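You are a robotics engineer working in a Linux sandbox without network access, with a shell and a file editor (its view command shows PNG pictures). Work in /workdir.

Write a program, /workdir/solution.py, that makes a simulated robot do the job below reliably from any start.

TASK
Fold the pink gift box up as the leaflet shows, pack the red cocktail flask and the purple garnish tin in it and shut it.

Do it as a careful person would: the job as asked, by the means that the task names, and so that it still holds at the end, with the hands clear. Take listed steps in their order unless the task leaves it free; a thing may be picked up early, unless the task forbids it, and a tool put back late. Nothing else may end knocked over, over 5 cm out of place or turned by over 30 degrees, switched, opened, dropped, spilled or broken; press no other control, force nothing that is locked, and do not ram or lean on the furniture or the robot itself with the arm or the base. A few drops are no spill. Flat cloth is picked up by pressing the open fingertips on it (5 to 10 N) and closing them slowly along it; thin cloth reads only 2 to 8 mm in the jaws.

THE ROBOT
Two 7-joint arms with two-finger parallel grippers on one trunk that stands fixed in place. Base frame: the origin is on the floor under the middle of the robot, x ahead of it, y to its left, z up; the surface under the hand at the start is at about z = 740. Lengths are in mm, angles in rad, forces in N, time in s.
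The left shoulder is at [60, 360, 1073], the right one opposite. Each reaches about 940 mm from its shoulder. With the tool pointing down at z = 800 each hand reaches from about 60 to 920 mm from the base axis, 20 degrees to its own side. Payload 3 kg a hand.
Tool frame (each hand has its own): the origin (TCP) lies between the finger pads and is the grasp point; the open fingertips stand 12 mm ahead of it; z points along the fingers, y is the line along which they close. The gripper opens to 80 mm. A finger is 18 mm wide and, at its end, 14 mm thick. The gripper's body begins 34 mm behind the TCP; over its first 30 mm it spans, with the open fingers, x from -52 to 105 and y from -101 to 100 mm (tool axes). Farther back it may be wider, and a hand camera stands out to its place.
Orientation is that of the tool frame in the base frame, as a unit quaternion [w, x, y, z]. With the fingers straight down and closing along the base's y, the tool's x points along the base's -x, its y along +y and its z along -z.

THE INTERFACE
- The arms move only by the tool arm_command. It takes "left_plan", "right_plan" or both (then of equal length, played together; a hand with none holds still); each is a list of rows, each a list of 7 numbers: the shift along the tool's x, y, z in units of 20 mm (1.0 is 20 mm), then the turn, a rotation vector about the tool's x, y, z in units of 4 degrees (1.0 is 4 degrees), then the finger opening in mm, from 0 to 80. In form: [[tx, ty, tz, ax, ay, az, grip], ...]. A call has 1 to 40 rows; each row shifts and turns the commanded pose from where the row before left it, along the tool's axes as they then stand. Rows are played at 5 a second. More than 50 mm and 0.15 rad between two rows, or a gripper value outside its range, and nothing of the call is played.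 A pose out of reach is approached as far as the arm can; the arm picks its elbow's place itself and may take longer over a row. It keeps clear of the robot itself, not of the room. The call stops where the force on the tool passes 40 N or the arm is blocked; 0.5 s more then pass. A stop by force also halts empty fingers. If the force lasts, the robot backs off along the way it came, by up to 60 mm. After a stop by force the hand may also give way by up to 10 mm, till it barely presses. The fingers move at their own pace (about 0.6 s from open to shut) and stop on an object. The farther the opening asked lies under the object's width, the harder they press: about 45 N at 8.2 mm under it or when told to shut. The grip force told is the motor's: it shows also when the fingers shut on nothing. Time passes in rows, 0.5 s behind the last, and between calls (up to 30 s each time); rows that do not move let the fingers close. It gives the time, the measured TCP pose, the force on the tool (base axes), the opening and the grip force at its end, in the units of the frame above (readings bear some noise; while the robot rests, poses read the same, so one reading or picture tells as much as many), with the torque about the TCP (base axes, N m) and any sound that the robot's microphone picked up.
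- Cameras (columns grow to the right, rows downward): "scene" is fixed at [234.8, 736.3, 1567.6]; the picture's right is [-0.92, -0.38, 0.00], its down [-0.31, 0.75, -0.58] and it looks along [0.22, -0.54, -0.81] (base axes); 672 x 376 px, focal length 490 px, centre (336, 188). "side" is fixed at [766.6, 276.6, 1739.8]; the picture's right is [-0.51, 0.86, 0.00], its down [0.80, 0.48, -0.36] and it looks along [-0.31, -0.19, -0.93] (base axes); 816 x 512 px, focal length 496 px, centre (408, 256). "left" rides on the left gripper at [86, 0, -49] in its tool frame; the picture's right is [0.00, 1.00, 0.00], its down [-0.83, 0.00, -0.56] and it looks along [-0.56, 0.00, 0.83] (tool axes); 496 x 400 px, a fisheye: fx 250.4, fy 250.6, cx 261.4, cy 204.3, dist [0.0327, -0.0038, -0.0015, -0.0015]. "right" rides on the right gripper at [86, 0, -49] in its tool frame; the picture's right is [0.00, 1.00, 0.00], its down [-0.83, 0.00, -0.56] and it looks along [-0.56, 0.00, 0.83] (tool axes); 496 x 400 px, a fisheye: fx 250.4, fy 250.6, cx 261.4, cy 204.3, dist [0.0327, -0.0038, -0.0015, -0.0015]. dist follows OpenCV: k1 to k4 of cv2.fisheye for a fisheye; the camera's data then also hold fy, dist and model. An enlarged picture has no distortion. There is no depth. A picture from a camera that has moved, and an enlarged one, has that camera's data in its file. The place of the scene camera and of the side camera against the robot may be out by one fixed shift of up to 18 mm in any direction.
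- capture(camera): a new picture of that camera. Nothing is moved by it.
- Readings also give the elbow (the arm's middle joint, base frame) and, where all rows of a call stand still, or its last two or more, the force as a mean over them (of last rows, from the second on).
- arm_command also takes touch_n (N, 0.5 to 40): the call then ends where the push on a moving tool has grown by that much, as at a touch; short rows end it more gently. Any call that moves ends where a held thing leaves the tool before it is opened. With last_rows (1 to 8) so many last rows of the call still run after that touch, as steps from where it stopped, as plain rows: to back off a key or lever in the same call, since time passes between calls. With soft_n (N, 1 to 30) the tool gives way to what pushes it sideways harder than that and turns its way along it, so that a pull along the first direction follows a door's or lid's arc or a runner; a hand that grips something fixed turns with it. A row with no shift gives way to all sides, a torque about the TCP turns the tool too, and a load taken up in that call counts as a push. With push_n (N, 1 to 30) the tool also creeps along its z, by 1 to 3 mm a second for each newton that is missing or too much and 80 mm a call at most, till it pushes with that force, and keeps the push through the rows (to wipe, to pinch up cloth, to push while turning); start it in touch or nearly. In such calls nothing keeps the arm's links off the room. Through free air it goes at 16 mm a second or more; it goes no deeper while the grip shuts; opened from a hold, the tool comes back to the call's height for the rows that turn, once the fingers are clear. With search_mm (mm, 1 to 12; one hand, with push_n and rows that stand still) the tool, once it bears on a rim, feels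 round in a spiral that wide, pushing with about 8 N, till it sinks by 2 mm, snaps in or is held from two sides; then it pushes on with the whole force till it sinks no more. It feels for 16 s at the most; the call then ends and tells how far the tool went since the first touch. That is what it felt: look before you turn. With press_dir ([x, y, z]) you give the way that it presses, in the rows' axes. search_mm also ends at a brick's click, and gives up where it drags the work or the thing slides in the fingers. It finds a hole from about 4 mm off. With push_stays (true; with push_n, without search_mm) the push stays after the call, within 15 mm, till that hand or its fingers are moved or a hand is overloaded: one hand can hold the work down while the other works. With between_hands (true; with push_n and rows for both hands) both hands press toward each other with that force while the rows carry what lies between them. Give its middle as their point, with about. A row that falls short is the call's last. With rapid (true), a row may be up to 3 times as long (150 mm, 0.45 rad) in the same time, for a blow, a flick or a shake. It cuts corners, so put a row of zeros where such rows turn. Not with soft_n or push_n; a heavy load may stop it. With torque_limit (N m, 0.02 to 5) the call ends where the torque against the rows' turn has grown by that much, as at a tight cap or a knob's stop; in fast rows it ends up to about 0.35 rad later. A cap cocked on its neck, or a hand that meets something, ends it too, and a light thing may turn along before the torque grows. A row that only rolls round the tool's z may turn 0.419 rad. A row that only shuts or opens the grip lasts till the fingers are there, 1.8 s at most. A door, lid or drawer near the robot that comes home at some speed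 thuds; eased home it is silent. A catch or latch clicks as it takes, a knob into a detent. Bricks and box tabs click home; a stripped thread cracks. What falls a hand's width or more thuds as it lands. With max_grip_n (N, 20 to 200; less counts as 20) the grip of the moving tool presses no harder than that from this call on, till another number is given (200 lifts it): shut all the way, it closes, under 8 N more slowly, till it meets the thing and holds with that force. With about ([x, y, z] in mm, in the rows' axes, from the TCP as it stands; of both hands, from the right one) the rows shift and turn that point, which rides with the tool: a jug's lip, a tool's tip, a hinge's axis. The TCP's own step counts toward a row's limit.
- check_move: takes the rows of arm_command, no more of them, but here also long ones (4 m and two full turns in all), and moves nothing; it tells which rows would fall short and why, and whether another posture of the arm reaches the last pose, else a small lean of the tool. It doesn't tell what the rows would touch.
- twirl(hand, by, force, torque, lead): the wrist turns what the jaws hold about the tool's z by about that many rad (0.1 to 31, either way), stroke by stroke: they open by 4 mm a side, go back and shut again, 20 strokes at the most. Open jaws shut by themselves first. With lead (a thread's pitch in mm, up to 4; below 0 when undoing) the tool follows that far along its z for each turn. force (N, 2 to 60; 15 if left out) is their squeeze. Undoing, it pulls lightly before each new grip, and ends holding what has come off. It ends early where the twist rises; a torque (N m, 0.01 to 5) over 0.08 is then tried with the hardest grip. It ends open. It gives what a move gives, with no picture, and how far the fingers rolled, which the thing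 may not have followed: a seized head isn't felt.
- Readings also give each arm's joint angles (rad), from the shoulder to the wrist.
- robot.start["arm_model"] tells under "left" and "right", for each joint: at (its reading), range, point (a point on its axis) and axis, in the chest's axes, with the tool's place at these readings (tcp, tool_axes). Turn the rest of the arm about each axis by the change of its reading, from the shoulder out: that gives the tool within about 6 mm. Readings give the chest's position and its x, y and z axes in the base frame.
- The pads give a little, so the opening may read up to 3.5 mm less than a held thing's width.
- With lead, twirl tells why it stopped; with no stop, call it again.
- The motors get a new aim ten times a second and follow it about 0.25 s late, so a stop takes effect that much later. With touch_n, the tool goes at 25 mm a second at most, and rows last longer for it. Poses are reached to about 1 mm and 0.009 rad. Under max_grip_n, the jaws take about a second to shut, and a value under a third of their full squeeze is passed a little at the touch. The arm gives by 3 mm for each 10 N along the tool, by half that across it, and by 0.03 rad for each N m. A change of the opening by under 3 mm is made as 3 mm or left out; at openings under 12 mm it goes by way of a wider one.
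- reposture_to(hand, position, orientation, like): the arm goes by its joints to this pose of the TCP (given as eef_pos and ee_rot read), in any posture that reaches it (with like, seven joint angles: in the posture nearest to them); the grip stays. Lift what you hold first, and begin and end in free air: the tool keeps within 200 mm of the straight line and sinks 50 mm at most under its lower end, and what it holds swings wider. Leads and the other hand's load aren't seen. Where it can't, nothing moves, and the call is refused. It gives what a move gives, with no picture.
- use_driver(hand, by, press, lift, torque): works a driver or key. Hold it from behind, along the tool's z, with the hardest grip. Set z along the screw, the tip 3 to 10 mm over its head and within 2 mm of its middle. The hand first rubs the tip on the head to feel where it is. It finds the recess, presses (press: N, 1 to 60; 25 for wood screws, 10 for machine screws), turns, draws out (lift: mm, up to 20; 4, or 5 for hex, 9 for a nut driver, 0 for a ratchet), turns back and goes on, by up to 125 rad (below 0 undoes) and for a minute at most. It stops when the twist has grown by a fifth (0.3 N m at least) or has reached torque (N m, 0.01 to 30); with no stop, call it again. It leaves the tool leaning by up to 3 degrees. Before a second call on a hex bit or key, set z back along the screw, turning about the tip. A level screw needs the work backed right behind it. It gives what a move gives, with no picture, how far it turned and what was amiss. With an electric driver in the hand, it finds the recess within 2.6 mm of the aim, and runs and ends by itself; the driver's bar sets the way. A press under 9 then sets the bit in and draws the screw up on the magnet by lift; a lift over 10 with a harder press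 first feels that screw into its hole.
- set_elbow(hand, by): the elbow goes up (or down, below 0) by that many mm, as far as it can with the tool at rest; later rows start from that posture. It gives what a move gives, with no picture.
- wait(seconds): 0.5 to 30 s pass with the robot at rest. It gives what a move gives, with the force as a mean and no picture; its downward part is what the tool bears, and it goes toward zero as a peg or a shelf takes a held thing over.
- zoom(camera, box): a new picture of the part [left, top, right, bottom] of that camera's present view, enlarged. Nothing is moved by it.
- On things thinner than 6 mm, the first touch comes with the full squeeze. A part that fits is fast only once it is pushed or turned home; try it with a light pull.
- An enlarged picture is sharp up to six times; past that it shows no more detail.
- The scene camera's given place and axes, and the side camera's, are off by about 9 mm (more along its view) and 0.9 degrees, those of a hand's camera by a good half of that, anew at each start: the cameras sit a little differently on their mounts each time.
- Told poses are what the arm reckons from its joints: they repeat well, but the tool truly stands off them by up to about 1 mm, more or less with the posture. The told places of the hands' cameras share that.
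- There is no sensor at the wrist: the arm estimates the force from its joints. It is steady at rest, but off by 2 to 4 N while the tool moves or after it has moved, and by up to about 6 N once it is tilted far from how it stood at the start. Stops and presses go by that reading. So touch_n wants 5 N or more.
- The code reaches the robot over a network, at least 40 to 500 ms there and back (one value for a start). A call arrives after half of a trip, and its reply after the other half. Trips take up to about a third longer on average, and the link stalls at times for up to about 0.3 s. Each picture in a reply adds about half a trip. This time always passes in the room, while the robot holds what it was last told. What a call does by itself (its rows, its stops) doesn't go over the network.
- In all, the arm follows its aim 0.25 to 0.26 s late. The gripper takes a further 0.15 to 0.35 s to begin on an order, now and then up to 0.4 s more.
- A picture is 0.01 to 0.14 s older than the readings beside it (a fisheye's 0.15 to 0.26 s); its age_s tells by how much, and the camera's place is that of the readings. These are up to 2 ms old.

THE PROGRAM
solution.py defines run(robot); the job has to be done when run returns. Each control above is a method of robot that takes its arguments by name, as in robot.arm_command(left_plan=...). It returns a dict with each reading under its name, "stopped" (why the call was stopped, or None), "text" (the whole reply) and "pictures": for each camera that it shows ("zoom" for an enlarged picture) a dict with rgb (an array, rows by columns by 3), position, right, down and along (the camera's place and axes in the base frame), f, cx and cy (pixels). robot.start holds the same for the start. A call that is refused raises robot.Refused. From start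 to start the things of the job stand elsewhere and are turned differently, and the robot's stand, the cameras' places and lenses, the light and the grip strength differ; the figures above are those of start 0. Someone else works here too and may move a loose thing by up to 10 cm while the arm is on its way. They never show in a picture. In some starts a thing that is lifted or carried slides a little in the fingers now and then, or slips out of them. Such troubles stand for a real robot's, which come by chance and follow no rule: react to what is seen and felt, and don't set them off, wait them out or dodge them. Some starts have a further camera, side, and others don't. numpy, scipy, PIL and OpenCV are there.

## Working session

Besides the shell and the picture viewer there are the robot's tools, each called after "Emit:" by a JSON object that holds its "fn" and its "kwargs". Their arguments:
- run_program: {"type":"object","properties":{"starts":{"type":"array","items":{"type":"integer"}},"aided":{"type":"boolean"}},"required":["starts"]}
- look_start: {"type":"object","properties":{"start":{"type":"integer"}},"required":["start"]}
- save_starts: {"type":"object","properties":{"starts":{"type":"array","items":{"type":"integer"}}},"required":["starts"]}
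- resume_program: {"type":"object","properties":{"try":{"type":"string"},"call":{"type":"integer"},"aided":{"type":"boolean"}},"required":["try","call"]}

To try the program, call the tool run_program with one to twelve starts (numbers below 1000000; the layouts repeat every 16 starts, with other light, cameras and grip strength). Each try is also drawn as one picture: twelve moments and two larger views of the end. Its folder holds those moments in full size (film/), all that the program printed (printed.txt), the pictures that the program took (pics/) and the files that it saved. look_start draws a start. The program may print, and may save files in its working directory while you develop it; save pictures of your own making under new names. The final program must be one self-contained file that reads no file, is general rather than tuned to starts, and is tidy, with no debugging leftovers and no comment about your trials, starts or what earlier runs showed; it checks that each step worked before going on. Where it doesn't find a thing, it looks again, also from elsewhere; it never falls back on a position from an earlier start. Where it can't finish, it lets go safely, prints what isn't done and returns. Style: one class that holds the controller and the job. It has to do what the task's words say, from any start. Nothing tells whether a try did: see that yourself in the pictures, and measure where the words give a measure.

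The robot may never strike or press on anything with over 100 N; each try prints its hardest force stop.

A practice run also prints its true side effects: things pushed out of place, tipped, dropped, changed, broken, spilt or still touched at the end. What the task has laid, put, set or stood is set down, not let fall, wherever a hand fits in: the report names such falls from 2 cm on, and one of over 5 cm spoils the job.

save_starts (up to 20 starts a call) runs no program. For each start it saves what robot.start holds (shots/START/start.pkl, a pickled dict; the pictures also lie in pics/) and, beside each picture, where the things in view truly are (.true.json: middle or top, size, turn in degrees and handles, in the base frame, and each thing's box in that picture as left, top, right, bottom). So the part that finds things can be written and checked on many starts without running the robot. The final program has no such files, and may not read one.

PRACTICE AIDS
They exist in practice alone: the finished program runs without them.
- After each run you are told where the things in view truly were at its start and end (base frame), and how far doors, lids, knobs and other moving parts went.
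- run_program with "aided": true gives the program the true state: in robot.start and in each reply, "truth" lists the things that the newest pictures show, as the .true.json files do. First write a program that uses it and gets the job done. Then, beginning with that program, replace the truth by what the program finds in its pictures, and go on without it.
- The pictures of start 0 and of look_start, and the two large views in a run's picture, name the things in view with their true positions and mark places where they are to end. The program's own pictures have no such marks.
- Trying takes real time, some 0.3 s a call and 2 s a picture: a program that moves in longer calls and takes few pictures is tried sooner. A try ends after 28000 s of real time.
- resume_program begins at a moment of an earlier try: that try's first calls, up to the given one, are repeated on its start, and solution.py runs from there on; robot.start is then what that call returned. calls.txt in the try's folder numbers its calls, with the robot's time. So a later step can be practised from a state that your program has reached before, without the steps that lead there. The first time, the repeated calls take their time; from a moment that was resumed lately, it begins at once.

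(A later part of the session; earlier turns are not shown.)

Emit:
{"fn": "run_program", "kwargs": {"starts": [32,35,39,41], "aided": true}}

```text
start 32: the program ran to its end; ended at 150 s after 123 calls; force stops 0; side effects: none; picture: runs/044_start32/film.png
truly, at the start (base frame, mm): pink gift box middle [458.0, 306.0, 741.0], turned -176.0 degrees; red cocktail flask middle [666.0, -131.0, 749.0], turned -35.0 degrees; pink gift box inside top [458.0, 304.0, 743.0], turned -176.0 degrees; purple garnish tin middle [408.0, -93.0, 748.0], turned 162.0 degrees; pink gift box lid flap middle [481.0, -3.0, 741.0], turned to 0.0 degrees (shut 90.0, open 0.0); pink gift box left lid wing middle [567.0, 99.0, 741.0], turned to 0.0 degrees (shut 90.0, open 0.0); pink gift box lid middle [474.0, 95.0, 741.0], turned to 0.0 degrees (shut 90.0, open 0.0); pink gift box front wall middle [450.0, 414.0, 741.0], turned to -0.0 degrees (shut 90.0, open 0.0); pink gift box right front ear middle [348.0, 406.0, 741.0], turned to -0.0 degrees (shut 90.0, open 0.0); pink gift box wall top middle [448.0, 444.0, 741.0], turned to -0.0 degrees (shut 90.0, open 0.0); pink gift box inner wall middle [446.0, 473.0, 741.0], turned to -0.0 degrees (shut 90.0, open 0.0); pink gift box right side middle [355.0, 298.0, 741.0], turned to -0.0 degrees (shut 90.0, open 0.0); pink gift box left front ear middle [553.0, 421.0, 741.0], turned to -0.0 degrees (shut 90.0, open 0.0); pink gift box right lid wing middle [382.0, 85.0, 741.0], turned to 0.0 degrees (shut 90.0, open 0.0); pink gift box left back ear middle [569.0, 207.0, 741.0], turned to 0.0 degrees (shut 90.0, open 0.0); pink gift box left side middle [561.0, 314.0, 741.0], turned to -0.0 degrees (shut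 90.0, open 0.0)
truly, at the end (base frame, mm): pink gift box middle [458.0, 307.0, 742.0], turned -175.0 degrees; red cocktail flask middle [666.0, -131.0, 749.0], turned -35.0 degrees; pink gift box inside top [459.0, 305.0, 743.0], turned -175.0 degrees; purple garnish tin middle [558.0, -224.0, 748.0], turned 162.0 degrees; pink gift box inner wall middle [445.0, 474.0, 742.0], turned to -0.0 degrees (shut 90.0, open 0.0); pink gift box wall top middle [447.0, 445.0, 742.0], turned to -0.0 degrees (shut 90.0, open 0.0); pink gift box right front ear middle [355.0, 407.0, 760.0], turned to 0.0 degrees (shut 90.0, open 0.0); pink gift box front wall middle [450.0, 415.0, 742.0], turned to 0.0 degrees (shut 90.0, open 0.0); pink gift box left front ear middle [553.0, 422.0, 742.0], turned to 0.0 degrees (shut 90.0, open 0.0); pink gift box lid flap middle [483.0, -2.0, 741.0], turned to 0.0 degrees (shut 90.0, open 0.0); pink gift box right side middle [364.0, 299.0, 760.0], turned to 45.3 degrees (shut 90.0, open 0.0); pink gift box left side middle [561.0, 315.0, 742.0], turned to 0.0 degrees (shut 90.0, open 0.0); red oak chip tin middle [445.0, 770.0, 763.0], turned -90.0 degrees; pink gift box right lid wing middle [383.0, 86.0, 741.0], turned to -0.0 degrees (shut 90.0, open 0.0); blue almond dish middle [550.0, 765.0, 754.0], turned -90.0 degrees; pink gift box lid middle [475.0, 96.0, 741.0], turned to 0.0 degrees (shut 90.0, open 0.0)
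truly, parts that move: pink gift box lid flap turns from 90 (shut) to 0 (open) degrees: 0 at the start, 0 to 0 on the way, 0 at the end; pink gift box left lid wing turns from 90 (shut) to 0 (open) degrees: 0 at the start, 0 to 0 on the way, 0 at the end; pink gift box lid turns from 90 (shut) to 0 (open) degrees: 0 at the start, 0 to 0 on the way, 0 at the end; pink gift box front wall turns from 90 (shut) to 0 (open) degrees: -0 at the start, -0 to -0 on the way, 0 at the end; pink gift box right front ear turns from 90 (shut) to 0 (open) degrees: -0 at the start, -0 to -0 on the way, 0 at the end; pink gift box wall top turns from 90 (shut) to 0 (open) degrees: -0 at the start, -0 to -0 on the way, -0 at the end; pink gift box inner wall turns from 90 (shut) to 0 (open) degrees: -0 at the start, -0 to -0 on the way, -0 at the end; pink gift box right side turns from 90 (shut) to 0 (open) degrees: -0 at the start, -0 to 81.8 on the way, 45.3 at the end

start 35: the program ran to its end; ended at 601 s after 399 calls; force stops 2, the hardest at 45 N; side effects: none; picture: runs/044_start35/film.png
truly, at the start (base frame, mm): pink gift box middle [649.0, 300.0, 741.0], turned 17.0 degrees; red cocktail flask middle [631.0, -22.0, 749.0], turned 77.0 degrees; pink gift box inside top [649.0, 301.0, 743.0], turned 17.0 degrees; purple garnish tin middle [865.0, 46.0, 748.0], turned 150.0 degrees; pink gift box left lid wing middle [497.0, 477.0, 741.0], turned to 0.0 degrees (shut 90.0, open 0.0); pink gift box left back ear middle [519.0, 372.0, 741.0], turned to 0.0 degrees (shut 90.0, open 0.0); pink gift box lid middle [586.0, 501.0, 741.0], turned to 0.0 degrees (shut 90.0, open 0.0); pink gift box back wall middle [617.0, 403.0, 741.0], turned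 to -0.0 degrees (shut 90.0, open 0.0); pink gift box left side middle [551.0, 269.0, 741.0], turned to -0.0 degrees (shut 90.0, open 0.0); pink gift box lid flap middle [557.0, 595.0, 741.0], turned to 0.0 degrees (shut 90.0, open 0.0); pink gift box right lid wing middle [673.0, 532.0, 741.0], turned to 0.0 degrees (shut 90.0, open 0.0); pink gift box right back ear middle [715.0, 433.0, 741.0], turned to 0.0 degrees (shut 90.0, open 0.0); pink gift box left front ear middle [583.0, 166.0, 741.0], turned to -0.0 degrees (shut 90.0, open 0.0); pink gift box right side middle [748.0, 331.0, 741.0], turned to -0.0 degrees (shut 90.0, open 0.0); pink gift box front wall middle [682.0, 196.0, 741.0], turned to -0.0 degrees (shut 90.0, open 0.0)
truly, at the end (base frame, mm): pink gift box middle [542.0, 240.0, 741.0], turned -177.0 degrees; red cocktail flask middle [758.0, -72.0, 749.0], turned 77.0 degrees; pink gift box inside top [542.0, 239.0, 743.0], turned -177.0 degrees; purple garnish tin middle [865.0, 46.0, 748.0], turned 150.0 degrees; pink gift box inner wall middle [537.0, 346.0, 807.0], turned to 63.4 degrees (shut 90.0, open 0.0); pink gift box wall top middle [536.0, 360.0, 783.0], turned to 16.0 degrees (shut 90.0, open 0.0); pink gift box lid flap middle [556.0, -68.0, 764.0], turned to 0.7 degrees (shut 90.0, open 0.0); pink gift box right front ear middle [485.0, 320.0, 773.0], turned to 82.4 degrees (shut 90.0, open 0.0); pink gift box front wall middle [537.0, 340.0, 761.0], turned to 46.0 degrees (shut 90.0, open 0.0); pink gift box right lid wing middle [460.0, 22.0, 755.0], turned to 1.4 degrees (shut 90.0, open 0.0); pink gift box left front ear middle [594.0, 325.0, 775.0], turned to 81.7 degrees (shut 90.0, open 0.0); pink gift box lid middle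 [552.0, 30.0, 755.0], turned to -0.9 degrees (shut 90.0, open 0.0); pink gift box right side middle [460.0, 236.0, 768.0], turned to 78.7 degrees (shut 90.0, open 0.0); pink gift box left lid wing middle [644.0, 31.0, 755.0], turned to 0.2 degrees (shut 90.0, open 0.0); pink gift box left side middle [626.0, 244.0, 767.0], turned to 74.6 degrees (shut 90.0, open 0.0); pink gift box right back ear middle [493.0, 157.0, 773.0], turned to 85.1 degrees (shut 90.0, open 0.0)
truly, parts that move: pink gift box left lid wing turns from 90 (shut) to 0 (open) degrees: 0 at the start, 0 to 0.2 on the way, 0.2 at the end; pink gift box left back ear turns from 90 (shut) to 0 (open) degrees: 0 at the start, 0 to 141.9 on the way, 82.6 at the end; pink gift box lid turns from 90 (shut) to 0 (open) degrees: 0 at the start, -1.6 to 4.4 on the way, -0.9 at the end; pink gift box back wall turns from 90 (shut) to 0 (open) degrees: -0 at the start, -1.7 to 27.7 on the way, 6.3 at the end; pink gift box left side turns from 90 (shut) to 0 (open) degrees: -0 at the start, -0 to 126.5 on the way, 74.6 at the end; pink gift box lid flap turns from 90 (shut) to 0 (open) degrees: 0 at the start, 0 to 0.7 on the way, 0.7 at the end; pink gift box right lid wing turns from 90 (shut) to 0 (open) degrees: 0 at the start, 0 to 1.6 on the way, 1.4 at the end; pink gift box right back ear turns from 90 (shut) to 0 (open) degrees: 0 at the start, 0 to 145.3 on the way, 85.1 at the end

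start 39: the program ran to its end; ended at 1006 s after 607 calls; force stops 5, the hardest at 44 N; side effects: none; picture: runs/044_start39/film.png
truly, at the start (base frame, mm): pink gift box middle [638.0, 234.0, 741.0], turned 161.0 degrees; red cocktail flask middle [784.0, -68.0, 749.0], turned -30.0 degrees; pink gift box inside top [638.0, 232.0, 743.0], turned 161.0 degrees; purple garnish tin middle [594.0, -173.0, 748.0], turned -81.0 degrees; pink gift box right side middle [540.0, 266.0, 741.0], turned to -0.0 degrees (shut 90.0, open 0.0); pink gift box right back ear middle [506.0, 164.0, 741.0], turned to 0.0 degrees (shut 90.0, open 0.0); pink gift box back wall middle [604.0, 131.0, 741.0], turned to -0.0 degrees (shut 90.0, open 0.0); pink gift box right front ear middle [575.0, 368.0, 741.0], turned to -0.0 degrees (shut 90.0, open 0.0); pink gift box right lid wing middle [482.0, 59.0, 741.0], turned to 0.0 degrees (shut 90.0, open 0.0); pink gift box front wall middle [673.0, 336.0, 741.0], turned to -0.0 degrees (shut 90.0, open 0.0); pink gift box lid middle [571.0, 33.0, 741.0], turned to -0.0 degrees (shut 90.0, open 0.0); pink gift box wall top middle [682.0, 365.0, 741.0], turned to -0.0 degrees (shut 90.0, open 0.0); pink gift box lid flap middle [540.0, -60.0, 741.0], turned to 0.0 degrees (shut 90.0, open 0.0); pink gift box left side middle [736.0, 201.0, 741.0], turned to -0.0 degrees (shut 90.0, open 0.0); pink gift box left back ear middle [702.0, 99.0, 741.0], turned to 0.0 degrees (shut 90.0, open 0.0); pink gift box inner wall middle [691.0, 393.0, 741.0], turned to -0.0 degrees (shut 90.0, open 0.0)
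truly, at the end (base frame, mm): pink gift box middle [608.0, 162.0, 741.0], turned -177.0 degrees; red cocktail flask middle [793.0, -91.0, 749.0], turned -30.0 degrees; pink gift box inside top [608.0, 160.0, 743.0], turned -177.0 degrees; purple garnish tin middle [737.0, -175.0, 748.0], turned -81.0 degrees; pink gift box right lid wing middle [546.0, -52.0, 780.0], turned to 89.6 degrees (shut 90.0, open 0.0); pink gift box lid flap middle [622.0, -128.0, 790.0], turned to 70.0 degrees (shut 90.0, open 0.0); pink gift box lid middle [618.0, -48.0, 759.0], turned to -1.9 degrees (shut 90.0, open 0.0); pink gift box left lid wing middle [696.0, -45.0, 779.0], turned to 73.8 degrees (shut 90.0, open 0.0); pink gift box wall top middle [604.0, 240.0, 794.0], turned to 93.0 degrees (shut 90.0, open 0.0); pink gift box right back ear middle [565.0, 79.0, 767.0], turned to 86.3 degrees (shut 90.0, open 0.0); pink gift box front wall middle [604.0, 244.0, 768.0], turned to 89.5 degrees (shut 90.0, open 0.0); pink gift box back wall middle [613.0, 54.0, 746.0], turned to 9.1 degrees (shut 90.0, open 0.0); pink gift box inner wall middle [604.0, 236.0, 768.0], turned to 86.2 degrees (shut 90.0, open 0.0); pink gift box left front ear middle [651.0, 242.0, 768.0], turned to 89.6 degrees (shut 90.0, open 0.0); pink gift box left back ear middle [659.0, 82.0, 768.0], turned to 82.8 degrees (shut 90.0, open 0.0); pink gift box right side middle [532.0, 158.0, 768.0], turned to 91.4 degrees (shut 90.0, open 0.0)
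truly, parts that move: pink gift box right side turns from 90 (shut) to 0 (open) degrees: -0 at the start, -0 to 126.5 on the way, 91.4 at the end; pink gift box right back ear turns from 90 (shut) to 0 (open) degrees: 0 at the start, 0 to 147 on the way, 86.3 at the end; pink gift box back wall turns from 90 (shut) to 0 (open) degrees: -0 at the start, -0.3 to 47 on the way, 9.1 at the end; pink gift box right front ear turns from 90 (shut) to 0 (open) degrees: -0 at the start, -0 to 143.9 on the way, 89.6 at the end; pink gift box right lid wing turns from 90 (shut) to 0 (open) degrees: 0 at the start, -0.2 to 155.5 on the way, 89.6 at the end; pink gift box front wall turns from 90 (shut) to 0 (open) degrees: -0 at the start, -1.2 to 91.3 on the way, 89.5 at the end; pink gift box lid turns from 90 (shut) to 0 (open) degrees: -0 at the start, -5.1 to 6.2 on the way, -1.9 at the end; pink gift box wall top turns from 90 (shut) to 0 (open) degrees: -0 at the start, -0.2 to 98.2 on the way, 93 at the end

start 41: the program ran to its end; ended at 816 s after 495 calls; force stops 4, the hardest at 42 N; side effects: none; picture: runs/044_start41/film.png
truly, at the start (base frame, mm): pink gift box middle [596.0, 134.0, 741.0], turned 168.0 degrees; red cocktail flask middle [683.0, -238.0, 749.0], turned 111.0 degrees; pink gift box inside top [596.0, 132.0, 743.0], turned 168.0 degrees; purple garnish tin middle [574.0, -295.0, 748.0], turned -170.0 degrees; pink gift box lid flap middle [530.0, -168.0, 741.0], turned to 0.0 degrees (shut 90.0, open 0.0); pink gift box right side middle [495.0, 156.0, 741.0], turned to -0.0 degrees (shut 90.0, open 0.0); pink gift box front wall middle [619.0, 240.0, 741.0], turned to -0.0 degrees (shut 90.0, open 0.0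); pink gift box right front ear middle [518.0, 261.0, 741.0], turned to -0.0 degrees (shut 90.0, open 0.0); pink gift box wall top middle [625.0, 269.0, 741.0], turned to -0.0 degrees (shut 90.0, open 0.0); pink gift box back wall middle [573.0, 28.0, 741.0], turned to -0.0 degrees (shut 90.0, open 0.0); pink gift box left side middle [697.0, 112.0, 741.0], turned to -0.0 degrees (shut 90.0, open 0.0); pink gift box right back ear middle [472.0, 51.0, 741.0], turned to 0.0 degrees (shut 90.0, open 0.0); pink gift box left lid wing middle [641.0, -95.0, 741.0], turned to 0.0 degrees (shut 90.0, open 0.0); pink gift box lid middle [551.0, -72.0, 741.0], turned to -0.0 degrees (shut 90.0, open 0.0); pink gift box inner wall middle [632.0, 298.0, 741.0], turned to -0.0 degrees (shut 90.0, open 0.0); pink gift box left front ear middle [719.0, 217.0, 741.0], turned to -0.0 degrees (shut 90.0, open 0.0)
truly, at the end (base frame, mm): pink gift box middle [562.0, 175.0, 742.0], turned -179.0 degrees; red cocktail flask middle [683.0, -238.0, 749.0], turned 111.0 degrees; pink gift box inside top [562.0, 173.0, 743.0], turned -179.0 degrees; purple garnish tin middle [574.0, -295.0, 748.0], turned -170.0 degrees; pink gift box right lid wing middle [497.0, -41.0, 762.0], turned to 94.1 degrees (shut 90.0, open 0.0); pink gift box lid flap middle [570.0, -127.0, 758.0], turned to 47.6 degrees (shut 90.0, open 0.0); red oak chip tin middle [545.0, 670.0, 763.0], turned -90.0 degrees; pink gift box lid middle [567.0, -36.0, 741.0], turned to 0.0 degrees (shut 90.0, open 0.0); pink gift box wall top middle [560.0, 253.0, 794.0], turned to 93.8 degrees (shut 90.0, open 0.0); pink gift box left lid wing middle [645.0, -38.0, 761.0], turned to 73.4 degrees (shut 90.0, open 0.0);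 pink gift box right front ear middle [513.0, 252.0, 768.0], turned to 89.6 degrees (shut 90.0, open 0.0); pink gift box front wall middle [560.0, 257.0, 768.0], turned to 89.5 degrees (shut 90.0, open 0.0); blue almond dish middle [650.0, 665.0, 754.0], turned -90.0 degrees; pink gift box right back ear middle [517.0, 93.0, 768.0], turned to 84.5 degrees (shut 90.0, open 0.0); pink gift box inner wall middle [560.0, 250.0, 768.0], turned to 85.5 degrees (shut 90.0, open 0.0); oak smoker top middle [542.0, 763.0, 759.0], turned -90.0 degrees
truly, parts that move: pink gift box lid flap turns from 90 (shut) to 0 (open) degrees: 0 at the start, 0 to 86.8 on the way, 47.6 at the end; pink gift box right side turns from 90 (shut) to 0 (open) degrees: -0 at the start, -0 to 126.9 on the way, 89.8 at the end; pink gift box front wall turns from 90 (shut) to 0 (open) degrees: -0 at the start, -1 to 91.2 on the way, 89.5 at the end; pink gift box right front ear turns from 90 (shut) to 0 (open) degrees: -0 at the start, -0 to 138.7 on the way, 89.6 at the end; pink gift box wall top turns from 90 (shut) to 0 (open) degrees: -0 at the start, -0.1 to 98 on the way, 93.8 at the end; pink gift box back wall turns from 90 (shut) to 0 (open) degrees: -0 at the start, -1 to 13.3 on the way, -0 at the end; pink gift box left side turns from 90 (shut) to 0 (open) degrees: -0 at the start, -0 to 132.9 on the way, 89.8 at the end; pink gift box right back ear turns from 90 (shut) to 0 (open) degrees: 0 at the start, 0 to 145.2 on the way, 84.5 at the end
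```

```bash
cd /workdir; cat runs/044_start32/log.txt | cut -c1-210 | awk '!s[$0]++' | head -70
```

```text
== #0 survey the table
[23] #19 flask (array([ 667.4, -128.3]), 55) ([666.0, -131.0, 749.0], 55.0, 0)
[23] #19 tin (array([409., -91.]), 270) ([408.0, -93.0, 748.0], 252.0, 0)
edge 360.0 -275.0 station [451.  150.3] pose [457.6 307.1  94.3] [-0.6  1.2 -0. ] mount [ -5.2   3.2 -10.8  -0.5  -0.8   0.3   1.5   2.4  -3.3   0.1   0.5  -0.3]
== #19 make room
[33] #25 flask (array([ 667.3, -128.1]), 55) ([666.0, -131.0, 749.0], 55.0, 0)
[33] #26 tin (array([408., -91.]), 225) ([408.0, -93.0, 748.0], 252.0, 0)
[43] #35 tin (array([409., -91.]), 180) ([408.0, -93.0, 748.0], 252.0, 0)
[61] #49 tin (array([ 560.5, -223.5]), 225) ([558.0, -224.0, 748.0], 252.0, 0)
== #52 raise the near side
     check ['row 22, 24, 25, 26, 27 (row 22: joint 2, 4 at its end (1 is at the shoulder); short by 18.0 mm and 0.0 rad; another posture of the arm reaches the last pose)']
[73] #59 press l n102 0.94 (458,309,94) e[-0.3  2.9  0. ] 
[84] #66 raise_near_side r n158 0.99 (458,307,94) e[-0.5  0.9  0. ] 
[111] #77 raise_near_side r n150 0.99 (457,307,95) e[-1.3  0.3  0.1] s+48/45
== #77 raise the far side
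     check ['row 6 (row 6: the arm would meet the other arm; short by 13.0 mm and 0.035 rad; another posture of the arm reaches the last pose)']
     check ['row 10 (row 10: the arm would meet the other arm; short by 46.0 mm and 0.0 rad; another posture of the arm reaches the last pose)']
     check ['row 8, 9, 10 (row 8: the arm would meet the other arm; short by 24.0 mm and 0.0 rad; another posture of the arm reaches the last pose)']
     check ['row 12, 13, 14 (row 12: the arm would meet the other arm; short by 24.0 mm and 0.0 rad; another posture of the arm reaches the last pose)']
raise the far side: the right hand finds no way
[126] #91 find_box l n345 1.00 (458,308,95) e[-0.4  0.5 -0. ] s+46/45 s-0/0
     check ['row 13 (row 13: the arm would meet the other arm; short by 27.0 mm and 0.087 rad; another posture of the arm reaches the last pose)']
     check ['row 18 (row 18: the arm would meet the other arm; short by 41.0 mm and 0.0 rad; another posture of the arm reaches the last pose)']
     check ['row 14, 15, 16 (row 14: the arm would meet the other arm; short by 22.0 mm and 0.0 rad; another posture of the arm reaches the last pose)']
     check ['row 19, 20, 21 (row 19: the arm would meet the other arm; short by 22.0 mm and 0.0 rad; another posture of the arm reaches the last pose)']
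[133] #101 find_box l n346 1.00 (458,308,95) e[-0.4  0.8 -0. ] s+46/45 s-0/0
     check ['row 13 (row 13: the arm would meet the other arm; short by 28.0 mm and 0.087 rad; another posture of the arm reaches the last pose)']
[140] #111 find_box l n346 1.00 (458,308,95) e[-0.6  0.6  0. ] s+46/45 s-0/0
     check ['row 19 (row 19: the arm would meet the other arm; short by 40.0 mm and 0.0 rad; another posture of the arm reaches the last pose)']
     check ['row 14, 15, 16 (row 14: the arm would meet the other arm; short by 23.0 mm and 0.0 rad; another posture of the arm reaches the last pose)']
     check ['row 20, 21, 22 (row 20: the arm would meet the other arm; short by 22.0 mm and 0.0 rad; another posture of the arm reaches the last pose)']
[146] #121 find_box l n346 1.00 (458,308,95) e[-0.4  1.  -0. ] s+46/45 s-0/0
Stopped: could not raise the far side. Not done: the sides, the ears, the front wall, the back wall and the lid, packing, shutting the box.
END 149.9 T(458,307,94) s+45
```

```bash
cd /workdir && cat runs/044_start41/log.txt | cut -c1-210 | grep -v "^     check" | head -170
```

```text
== #0 survey the table
[21] #19 flask (array([ 685.4, -237.6]), 202) ([683.0, -238.0, 749.0], 201.0, 0)
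[21] #19 tin (array([ 575.5, -292.5]), 135) ([574.0, -295.0, 748.0], -80.0, 0)
edge 460.0 -375.0 station [551.  180.3] pose [597.  135.4  77.8] [1.  1.4 0. ] mount [-0.8 -0.5  0.2  0.3 -0.4 -0.  -1.1 -0.1  2.3  0.3  0.2  0. ]
== #19 raise the near side
[35] #28 press r n101 0.99 (598,135,78) e[1.9 0.9 0.2] 
[46] #35 raise_near_side l n123 0.97 (596,137,78) e[ 0.4  2.8 -0. ] 
[72] #46 raise_near_side l n109 0.99 (598,135,77) e[ 0.4  3.1 -0.1] s+47/45
== #46 raise the far side
[86] #54 pinch_side r n115 0.97 (597,134,77) e[0.2 2.4 0. ] s+46/45
[97] #64 square_up r n149 0.99 (551,178,89) e[0.7 1.2 0.1] s+47/45
[103] #68 raise_far_side l n112 0.98 (550,179,89) e[-0.   2.7 -0.1] 
[107] #72 press r n101 0.90 (551,178,89) e[1.3 1.7 0.3] 
[114] #77 raise_far_side l n113 0.99 (550,179,89) e[0.  2.7 0. ] 
[137] #88 raise_far_side l n102 1.00 (549,181,90) e[ 0.4  2.8 -0.1] s-44/43
== #88 set the sides upright
[139] #90 set_sides l n102 1.00 (548,180,90) e[0.2 2.8 0. ] 
[143] #94 pinch_side r n122 0.94 (548,180,90) e[0.4 2.3 0.1] s+45/45
[163] #103 clamp l n99 1.00 (548,181,91) e[ 0.3  2.4 -0.1] s+75/74
[166] #106 pinch_side r n165 0.96 (548,181,91) e[0.5 2.5 0. ] s+74/74
[171] #111 clamp l n99 0.98 (549,181,91) e[ 0.4  2.2 -0.1] 
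[171] #112 set_sides l n98 1.00 (549,181,91) e[ 0.5  2.3 -0.1] s-42/42
[195] #120 set_sides l n100 0.98 (548,182,91) e[ 0.   2.8 -0.1] s-79/78
[203] #127 set_sides r n132 0.99 (550,181,91) e[0.2 1.2 0.2] s+76
== #127 fold in a front ear
[203] #128 clamp l n98 0.97 (550,183,91) e[ 0.4  3.  -0.1] s+75
[206] #131 pinch_side r n149 0.97 (550,182,91) e[0.6 2.2 0. ] s+75/74
[211] #136 clamp l n97 0.96 (551,183,91) e[0.7 2.5 0.1] 
[233] #144 fold_ear l n104 0.98 (552,183,91) e[ 0.3  2.6 -0.2] fe-84/82
== #144 fold in a front ear
[253] #152 fold_ear l n110 1.00 (552,183,91) e[ 0.5  2.8 -0. ] fe+85/81
== #152 fold in a back ear
[260] #159 clamp r n131 0.98 (551,181,91) e[-0.1  0.8  0.2] s+76
[263] #162 pinch_side l n155 0.91 (551,183,91) e[-1.   3.  -0.5] s+74/75
[269] #167 clamp r n133 0.99 (552,181,91) e[0.5 1.1 0.1] 
[291] #175 fold_ear r n138 0.99 (553,181,91) e[0.5 0.9 0. ] be-82/83
== #175 fold in a back ear
[310] #183 fold_ear r n148 0.97 (553,181,91) e[0.7 1.2 0.2] be+85/85
== #183 raise the front wall
[316] #189 clamp l n112 0.98 (552,183,91) e[-0.3  2.6 -0.2] s+76
[319] #192 pinch_side r n162 0.98 (553,182,91) e[0.5 2.1 0.1] s+76/75
[324] #197 clamp l n111 0.97 (553,182,91) e[ 0.3  2.5 -0.1] 
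[349] #209 raise_front l n108 0.98 (555,180,91) e[1.3 1.3 0.2] fr51/49
== #209 lock the front wall
  NOTE #216 squeeze/roll_front: stopped in row 5 (left hand): the held thing left the tool; the commanded pose is now the measured one
  NOTE #218 squeeze/roll_front: stopped in row 3 (left hand): the held thing left the tool; the commanded pose is now the measured one
  NOTE #220 squeeze/roll_front: stopped in row 3 (left hand): the held thing left the tool; the commanded pose is now the measured one
  NOTE #225 squeeze/roll_front: heard: click, click
[392] #233 roll_front l n70 1.00 (556,176,90) e[ 0.3  2.  -0. ] fr88/90
== #233 make room
[403] #240 flask (array([ 685.4, -237.2]), 201) ([683.0, -238.0, 749.0], 201.0, 0)
[403] #241 tin (array([ 576.5, -293.5]), 315) ([574.0, -295.0, 748.0], -80.0, 0)
== #241 crease a wing
[406] #244 crease_wing r n148 0.99 (556,173,90) e[ 0.  -0.4  0.1] 
[411] #247 press l n94 1.00 (557,175,90) e[1.2 1.4 0.1] 
[418] #252 crease_wing r n140 0.99 (556,173,90) e[ 0.  -0.3  0.2] 
[459] #266 crease_wing r n175 0.98 (552,174,92) e[ 0.1 -0.3  0.1] w+92/90 w-1/0
== #266 crease a wing
[459] #267 crease_wing r n174 0.98 (552,174,92) e[ 0.1 -0.4  0.1] 
[463] #271 press l n87 1.00 (552,176,92) e[0.9 1.7 0.1] 
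[470] #276 crease_wing r n127 1.00 (552,174,92) e[ 0.3 -0.4  0.1] 
  NOTE #281 prise/fold: right hand out of reach, approached as far as the arm can: row 1 (row 1: the arm would meet the other arm; short by 2.0 mm and 0.087 rad)
crease a wing: a pose is out of reach
[500] #295 find_box l n465 0.99 (548,171,89) e[0.7 0.6 0.1] s+90/90 w-1/0
[505] #299 crease_wing r n112 0.82 (547,171,89) e[-0.2 -0.2  0.2] 
[510] #302 press l n88 1.00 (547,173,89) e[0.4 1.8 0.2] 
[516] #307 crease_wing r n83 0.66 FAILED T(547,171,89) ri87 in92 s+90 w+84 fe+90 be+85 s-89 be-83
crease a wing: the box does not look as it should
[531] #319 find_box l n452 1.00 (543,169,87) e[1.  0.5 0.1] s+90/90 w-1/0
[536] #323 crease_wing r n137 0.84 (542,168,88) e[ 0.3 -0.5  0.7] 
[542] #327 press l n92 1.00 (543,170,87) e[0.7 1.8 0.1] 
[548] #332 crease_wing r n98 0.96 (543,168,87) e[ 0.9 -0.5  0. ] 
[592] #346 crease_wing r n128 1.00 (543,165,84) e[0.1 0.  0.2] w+76/75 w-91/91
== #346 crease a wing
[604] #354 pinch_side l n134 0.89 (546,166,84) e[3.  0.9 0. ] s+87/90
[616] #364 square_up l n74 0.99 (551,181,90) e[0.6 2.1 0.1] s+90/89
[620] #368 crease_wing r n131 0.96 (551,179,90) e[0.7 0.  0.1] 
[628] #372 press l n83 1.00 (552,181,90) e[0.8 1.3 0.2] 
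[635] #377 crease_wing r n123 0.96 (551,179,90) e[ 0.5 -0.1  0.2] 
[670] #389 crease_wing r n169 0.99 (557,176,92) e[ 1.  -0.3  0.2] w+96/94 w-74/73
== #389 crease the flap
[673] #393 crease_flap r n171 0.98 (556,177,92) e[0.7 0.  0.2] 
[677] #397 press l n77 1.00 (557,178,92) e[1.5 1.4 0.1] 
[683] #402 crease_flap r n119 1.00 (557,177,91) e[1.2 0.2 0. ] 
[708] #415 crease_flap r n187 0.99 (556,179,92) e[ 0.9 -0.6  0.1] fl49/48
== #415 lift the lid
[718] #421 clamp r n171 1.00 (556,181,92) e[0.8 1.3 0. ] s+89
[721] #424 pinch_side l n100 0.88 (555,181,92) e[-0.1  1.7 -0. ] s+97/89
  NOTE #425 pinch_side/clamp: stopped in row 3 (left hand): the force on the tool passed its limit at 42 N (the readings are from after the stop); the commanded pose is now the measured one
lift the lid: stopped in row 3 (left hand): the force on the tool passed its limit at 42 N (the readings are from after the stop); the commanded pose is now the measured one
[736] #436 find_box l n462 1.00 (558,178,92) e[0.8 0.6 0.2] ba0 s+90/90
[742] #440 clamp r n171 0.99 (558,179,92) e[ 0.8  1.3 -0. ] s+90/90
[746] #443 pinch_side l n105 0.94 (558,180,92) e[ 0.1  2.3 -0. ] s+95/90
  NOTE #444 pinch_side/clamp: stopped in row 3 (left hand): the force on the tool passed its limit at 40 N (the readings are from after the stop); the commanded pose is now the measured one
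lift the lid: stopped in row 3 (left hand): the force on the tool passed its limit at 40 N (the readings are from after the stop); the commanded pose is now the measured one
[761] #455 find_box l n470 1.00 (560,177,92) e[1.  0.5 0.1] ba0 s+90/90
[767] #459 clamp r n169 0.99 (559,178,92) e[ 1.   1.2 -0. ] s+90/90
[772] #462 pinch_side l n97 0.87 (559,179,92) e[ 0.4  2.6 -0.1] s+95/90
  NOTE #463 pinch_side/clamp: stopped in row 3 (left hand): the force on the tool passed its limit at 40 N (the readings are from after the stop); the commanded pose is now the measured one
lift the lid: stopped in row 3 (left hand): the force on the tool passed its limit at 40 N (the readings are from after the stop); the commanded pose is now the measured one
[788] #475 find_box l n463 1.00 (560,178,92) e[1.  0.7 0.2] ba0 s+90/90
[793] #478 clamp r n169 0.99 (560,179,92) e[0.5 1.3 0.1] s+90/90
[797] #481 pinch_side l n100 0.90 (559,180,92) e[ 0.2  2.3 -0. ] s+96/90
  NOTE #482 pinch_side/clamp: stopped in row 3 (left hand): the force on the tool passed its limit at 40 N (the readings are from after the stop); the commanded pose is now the measured one
lift the lid: stopped in row 3 (left hand): the force on the tool passed its limit at 40 N (the readings are from after the stop); the commanded pose is now the measured one
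[813] #493 find_box l n465 1.00 (563,175,92) e[1.3 0.6 0.2] ba0 s+90/90
Stopped: could not lift the lid. Not done: the back wall and the lid, packing, shutting the box.
END 816.2 T(562,175,91) fr90 ri94 in86 fl48 w+94 fe+90 be+84 w-73
```

```bash
cd /workdir && cat runs/044_start39/log.txt | cut -c1-190 | grep -v "^     check" | grep -v " \(clamp\|press\|pinch_side\|find_box\) [lr] n" | sed -n '1,200p'
```

```text
== #0 survey the table
[21] #19 flask (array([785.6, -64.4]), 60) ([784.0, -68.0, 749.0], 60.0, 0)
[21] #19 tin (array([ 595., -172.]), 360) ([594.0, -173.0, 748.0], 9.0, 0)
edge 510.0 -225.0 station [601. 161.] pose [638.  235.1  71.4] [-0.2  1.5 -0. ] mount [ 0.9 -1.   5.   0.  -0.4  0.2  0.4  4.2 10.9  0.5  0.4 -0.3]
== #19 make room
[30] #25 flask (array([785.6, -62.8]), 61) ([784.0, -68.0, 749.0], 60.0, 0)
[30] #26 tin (array([ 595., -172.]), 360) ([594.0, -173.0, 748.0], 9.0, 0)
[37] #34 tin (array([ 595., -171.]), 180) ([594.0, -173.0, 748.0], 9.0, 0)
[54] #48 tin (array([ 739., -173.]), 360) ([737.0, -175.0, 748.0], 9.0, 0)
[66] #60 flask (array([785.6, -63.3]), 60) ([784.0, -68.0, 749.0], 60.0, 0)
[82] #74 flask (array([793.4, -86.8]), 59) ([793.0, -91.0, 749.0], 60.0, 0)
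== #76 raise the near side
[107] #90 raise_near_side l n119 0.98 (638,236,71) e[-0.3  2.5  0.1] 
[132] #101 raise_near_side l n108 0.97 (642,233,71) e[-0.4  2.5 -0.1] s+45/43
== #101 raise the far side
[160] #119 square_up r n151 0.96 (597,162,90) e[-0.8  1.7  0. ] s+45/43
[164] #122 raise_far_side l n112 0.98 (597,163,90) e[-0.8  2.6 -0.1] 
[176] #131 raise_far_side l n113 0.98 (597,163,90) e[-0.5  2.3 -0.1] 
[199] #142 raise_far_side l n102 0.99 (595,165,92) e[-0.7  2.1 -0. ] s-44/43
== #142 set the sides upright
[201] #144 set_sides l n102 0.99 (594,165,92) e[-0.4  2.4 -0. ] 
[235] #166 set_sides l n96 0.99 (597,163,91) e[-0.4  2.1  0.1] s-43/42
[260] #174 set_sides l n98 0.97 (596,163,91) e[-0.6  1.9 -0.1] s-78/78
[268] #181 set_sides r n131 0.97 (596,162,91) e[-1.2  1.6  0.3] s+76
== #181 fold in a front ear
[299] #198 fold_ear l n100 0.98 (603,163,90) e[-0.6  2.2 -0. ] fe-84/82
== #198 fold in a front ear
[319] #206 fold_ear l n107 0.97 (602,163,91) e[-0.6  2.2 -0.1] fe+87/85
== #206 fold in a back ear
[358] #229 fold_ear r n136 0.98 (603,163,91) e[-0.9  1.3  0. ] be-82/83
== #229 fold in a back ear
[379] #238 fold_ear r n151 0.99 (603,162,91) e[-0.4  1.6  0.1] be+85/87
== #238 raise the front wall
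[418] #263 raise_front l n107 0.98 (605,159,89) e[-0.5  1.2  0.1] fr50/49
== #263 lock the front wall
  NOTE #271 squeeze/roll_front: stopped in row 4 (left hand): the held thing left the tool; the commanded pose is now the measured one
  NOTE #273 squeeze/roll_front: stopped in row 4 (left hand): the held thing left the tool; the commanded pose is now the measured one
[463] #286 roll_front l n64 0.86 (604,156,89) e[-5.3  1.8 -0.3] fr112/90 ri55/70 in55/106 s-81/88 fe-83/90
lock the front wall: not done yet
  NOTE #307 squeeze/roll_front: heard: click, click
[504] #315 roll_front l n71 1.00 (609,157,89) e[-0.8  1.3  0.1] fr88/90 ri90/84
== #315 make room
[515] #322 flask (array([793.8, -85.9]), 61) ([793.0, -91.0, 749.0], 60.0, 0)
[515] #323 tin (array([ 738., -174.]), 180) ([737.0, -175.0, 748.0], 9.0, 0)
== #323 crease a wing
[518] #326 crease_wing r n129 0.99 (609,155,89) e[-0.6 -0.3  0.1] ri90/84
[531] #334 crease_wing r n121 0.99 (608,155,89) e[-1.  -0.1  0.2] ri90/84
[574] #349 crease_wing r n161 0.98 (603,154,92) e[-0.9 -0.1  0.1] ri90/84 w+91/90 w-1/0
== #349 crease a wing
[574] #350 crease_wing r n161 0.96 (603,154,92) e[-0.9 -0.1  0.1] ri90/84
[586] #359 crease_wing r n125 1.00 (604,154,92) e[-0.  -0.1 -0.1] ri90/84
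  NOTE #364 prise/fold: right hand out of reach, approached as far as the arm can: row 2 (row 2: the arm would meet the other arm; short by 2.0 mm and 0.087 rad)
crease a wing: a pose is out of reach
[622] #382 crease_wing r n131 0.90 (600,150,89) e[-0.5 -0.   0. ] ri90/84 w+91/77
[634] #390 crease_wing r n107 0.91 (600,149,89) e[-0.7 -0.3  0. ] ri90/84 w+91/77
[679] #405 crease_wing r n107 0.98 (599,146,85) e[-1.1 -0.2  0.1] ri90/84 w+74/73 w-92/91
== #405 crease a wing
[704] #423 square_up l n73 1.00 (601,161,90) e[-0.3  1.  -0.1] ri90/84 s+90/90
[709] #427 crease_wing r n113 0.97 (600,160,90) e[-1.3 -0.7 -0. ] ri90/84
[723] #435 crease_wing r n108 0.98 (601,160,90) e[-0.3 -0.7 -0.1] ri90/84
[758] #447 crease_wing r n156 1.00 (603,159,92) e[-0.5 -0.4 -0. ] ri90/84 w+94/93 w-75/74
== #447 crease the flap
[758] #448 crease_flap r n161 0.99 (603,159,92) e[-0.6 -0.4  0. ] ri90/84
[768] #456 crease_flap r n117 0.95 (604,159,91) e[-0.1 -0.4 -0.1] ri90/84
[793] #469 crease_flap r n187 0.97 (602,160,92) e[-1.2 -1.7  0.3] ri90/84 fl50/48
== #469 lift the lid
  NOTE #479 pinch_side/clamp: stopped in row 3 (left hand): the force on the tool passed its limit at 44 N (the readings are from after the stop); the commanded pose is now the measured one
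lift the lid: stopped in row 3 (left hand): the force on the tool passed its limit at 44 N (the readings are from after the stop); the commanded pose is now the measured one
  NOTE #499 pinch_side/clamp: stopped in row 3 (left hand): the force on the tool passed its limit at 40 N (the readings are from after the stop); the commanded pose is now the measured one
lift the lid: stopped in row 3 (left hand): the force on the tool passed its limit at 40 N (the readings are from after the stop); the commanded pose is now the measured one
[888] #536 lift_lid r n214 0.91 (608,161,92) e[0.1 2.  0.1] ba15/15
== #536 raise the back wall
[917] #546 raise_back r n208 0.85 (609,162,93) e[0.3 1.4 0.1] ba7/8 fl46/70
raise the back wall: not done yet
  NOTE #548 travel/raise_back: stopped in row 20 (right hand): the force on the tool passed its limit at 40 N (the readings are from after the stop); the commanded pose is now the measured o
raise the back wall: stopped in row 20 (right hand): the force on the tool passed its limit at 40 N (the readings are from after the stop); the commanded pose is now the measured one
  NOTE #574 travel/raise_back: stopped in row 33 (right hand): the force on the tool passed its limit at 40 N (the readings are from after the stop); the commanded pose is now the measured o
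raise the back wall: stopped in row 33 (right hand): the force on the tool passed its limit at 40 N (the readings are from after the stop); the commanded pose is now the measured one
  NOTE #595 pinch_side/clamp: stopped in row 3 (left hand): the force on the tool passed its limit at 40 N (the readings are from after the stop); the commanded pose is now the measured one
raise the back wall: stopped in row 3 (left hand): the force on the tool passed its limit at 40 N (the readings are from after the stop); the commanded pose is now the measured one
Stopped: could not raise the back wall. Not done: the back wall and the lid, packing, shutting the box.
END 1006.1 T(608,162,93) fr90 ri93 in86 ba9 fl70 w+90 fe+90 be+86 w-74 fe-90 be-83
```

```bash
cd /workdir && cat runs/044_start35/log.txt | cut -c1-190 | grep -v "^     check" | grep -v " \(clamp\|press\|pinch_side\) [lr] n" | sed -n '10,200p'
```

```text
[48] #45 flask (array([633.8, -21.1]), 167) ([631.0, -22.0, 749.0], 167.0, 0)
[64] #59 flask (array([762. , -71.3]), 167) ([758.0, -72.0, 749.0], 167.0, 0)
== #61 raise the near side
[86] #76 raise_near_side r n117 0.95 (650,299,287) e[ 0.8 -0.6  0.1] 
[112] #88 raise_near_side r n108 0.94 (651,300,288) e[ 0.2 -0.7 -0. ] s-48/46
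== #88 raise the far side
[134] #106 square_up r n112 0.95 (549,181,270) e[-0.  -0.7 -0. ] s-47/46
[138] #109 raise_far_side l n162 0.98 (547,182,269) e[-2.2  0.5 -0.8] 
[147] #117 raise_far_side l n156 0.98 (549,183,270) e[-0.3  0.9 -0.2] 
[170] #128 raise_far_side l n149 0.99 (547,184,271) e[ 0.   1.1 -0.2] s+44/42
== #128 set the sides upright
[172] #130 set_sides l n153 0.99 (547,183,271) e[ 0.3  0.9 -0.2] 
[203] #152 set_sides l n150 0.99 (548,184,271) e[ 0.1  1.  -0.1] s+42/42
[227] #160 set_sides l n149 1.00 (548,184,271) e[ 0.1  0.6 -0.3] s+79/78
[234] #167 set_sides r n102 0.98 (548,183,271) e[-0.8 -0.5  0.3] s-76
== #167 turn the blank round
[281] #193 turn_round l n100 0.99 (551,184,90) e[ 0.2  1.5 -0.2] s+78/78 s-75/74
== #193 fold in a front ear
[312] #210 fold_ear l n103 0.99 (555,184,89) e[ 0.   1.9 -0.2] fe-84/82
== #210 fold in a front ear
[332] #218 fold_ear l n115 0.99 (555,184,90) e[ 0.   1.6 -0.1] fe+85/83
== #218 fold in a back ear
[368] #241 fold_ear r n153 0.99 (557,184,90) e[0.1 1.4 0.1] be-84/84
== #241 fold in a back ear
[387] #249 fold_ear r n159 0.98 (557,184,90) e[ 0.3  0.9 -0. ] be+86/86
== #249 raise the front wall
[424] #274 raise_front l n112 1.00 (560,182,90) e[0.5 1.1 0.2] fr51/50
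== #274 lock the front wall
  NOTE #281 squeeze/roll_front: stopped in row 5 (left hand): the held thing left the tool; the commanded pose is now the measured one
[465] #296 roll_front l n67 0.93 (559,179,89) e[-3.5  1.1 -0.2] fr50/52 in55/47
lock the front wall: not done yet
[507] #326 roll_front l n66 0.89 (559,183,89) e[-4.3  0.8  0. ] fr48/51 ri55/27 in55/44 s+85/79
lock the front wall: not done yet
  NOTE #343 squeeze/roll_front: stopped in row 3 (left hand): the force on the tool passed its limit at 45 N (the readings are from after the stop); the commanded pose is now the measured on
lock the front wall: stopped in row 3 (left hand): the force on the tool passed its limit at 45 N (the readings are from after the stop); the commanded pose is now the measured one
[544] #357 find_box l n308 0.76 (554,212,92) e[0.6 1.8 0.7] fr51/51 ri55/20 s+80/79
  NOTE #374 squeeze/roll_front: stopped in row 3 (left hand): the force on the tool passed its limit at 43 N (the readings are from after the stop); the commanded pose is now the measured on
lock the front wall: stopped in row 3 (left hand): the force on the tool passed its limit at 43 N (the readings are from after the stop); the commanded pose is now the measured one
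[585] #387 find_box l n249 0.65 FAILED T(542,240,93) fr46 ri16 in63 s+79 fe+82 be+85 s-75 fe-82 be-83
[585] #387 find_box l n248 0.65 FAILED T(542,240,93) fr46 ri16 in63 s+79 fe+82 be+85 s-75 fe-82 be-83
[589] #390 find_box l n213 0.59 FAILED T(542,240,93) fr46 ri16 in63 ba6 s+79 fe+82 be+85 s-75 fe-82 be-83
[589] #390 find_box l n214 0.59 FAILED T(542,240,93) fr46 ri16 in63 ba6 s+79 fe+82 be+85 s-75 fe-82 be-83
[593] #393 find_box l n333 0.76 (543,242,93) e[ 1.4  1.3 -0.1] fr45/46 ri55/16 in55/63 ba0/6 s+79
Stopped: could not lock the front wall. Not done: the front wall, the back wall and the lid, packing, shutting the box.
END 600.9 T(542,240,93) fr46 ri16 in63 s+79 fe+82 be+85 s-75 fe-82
```

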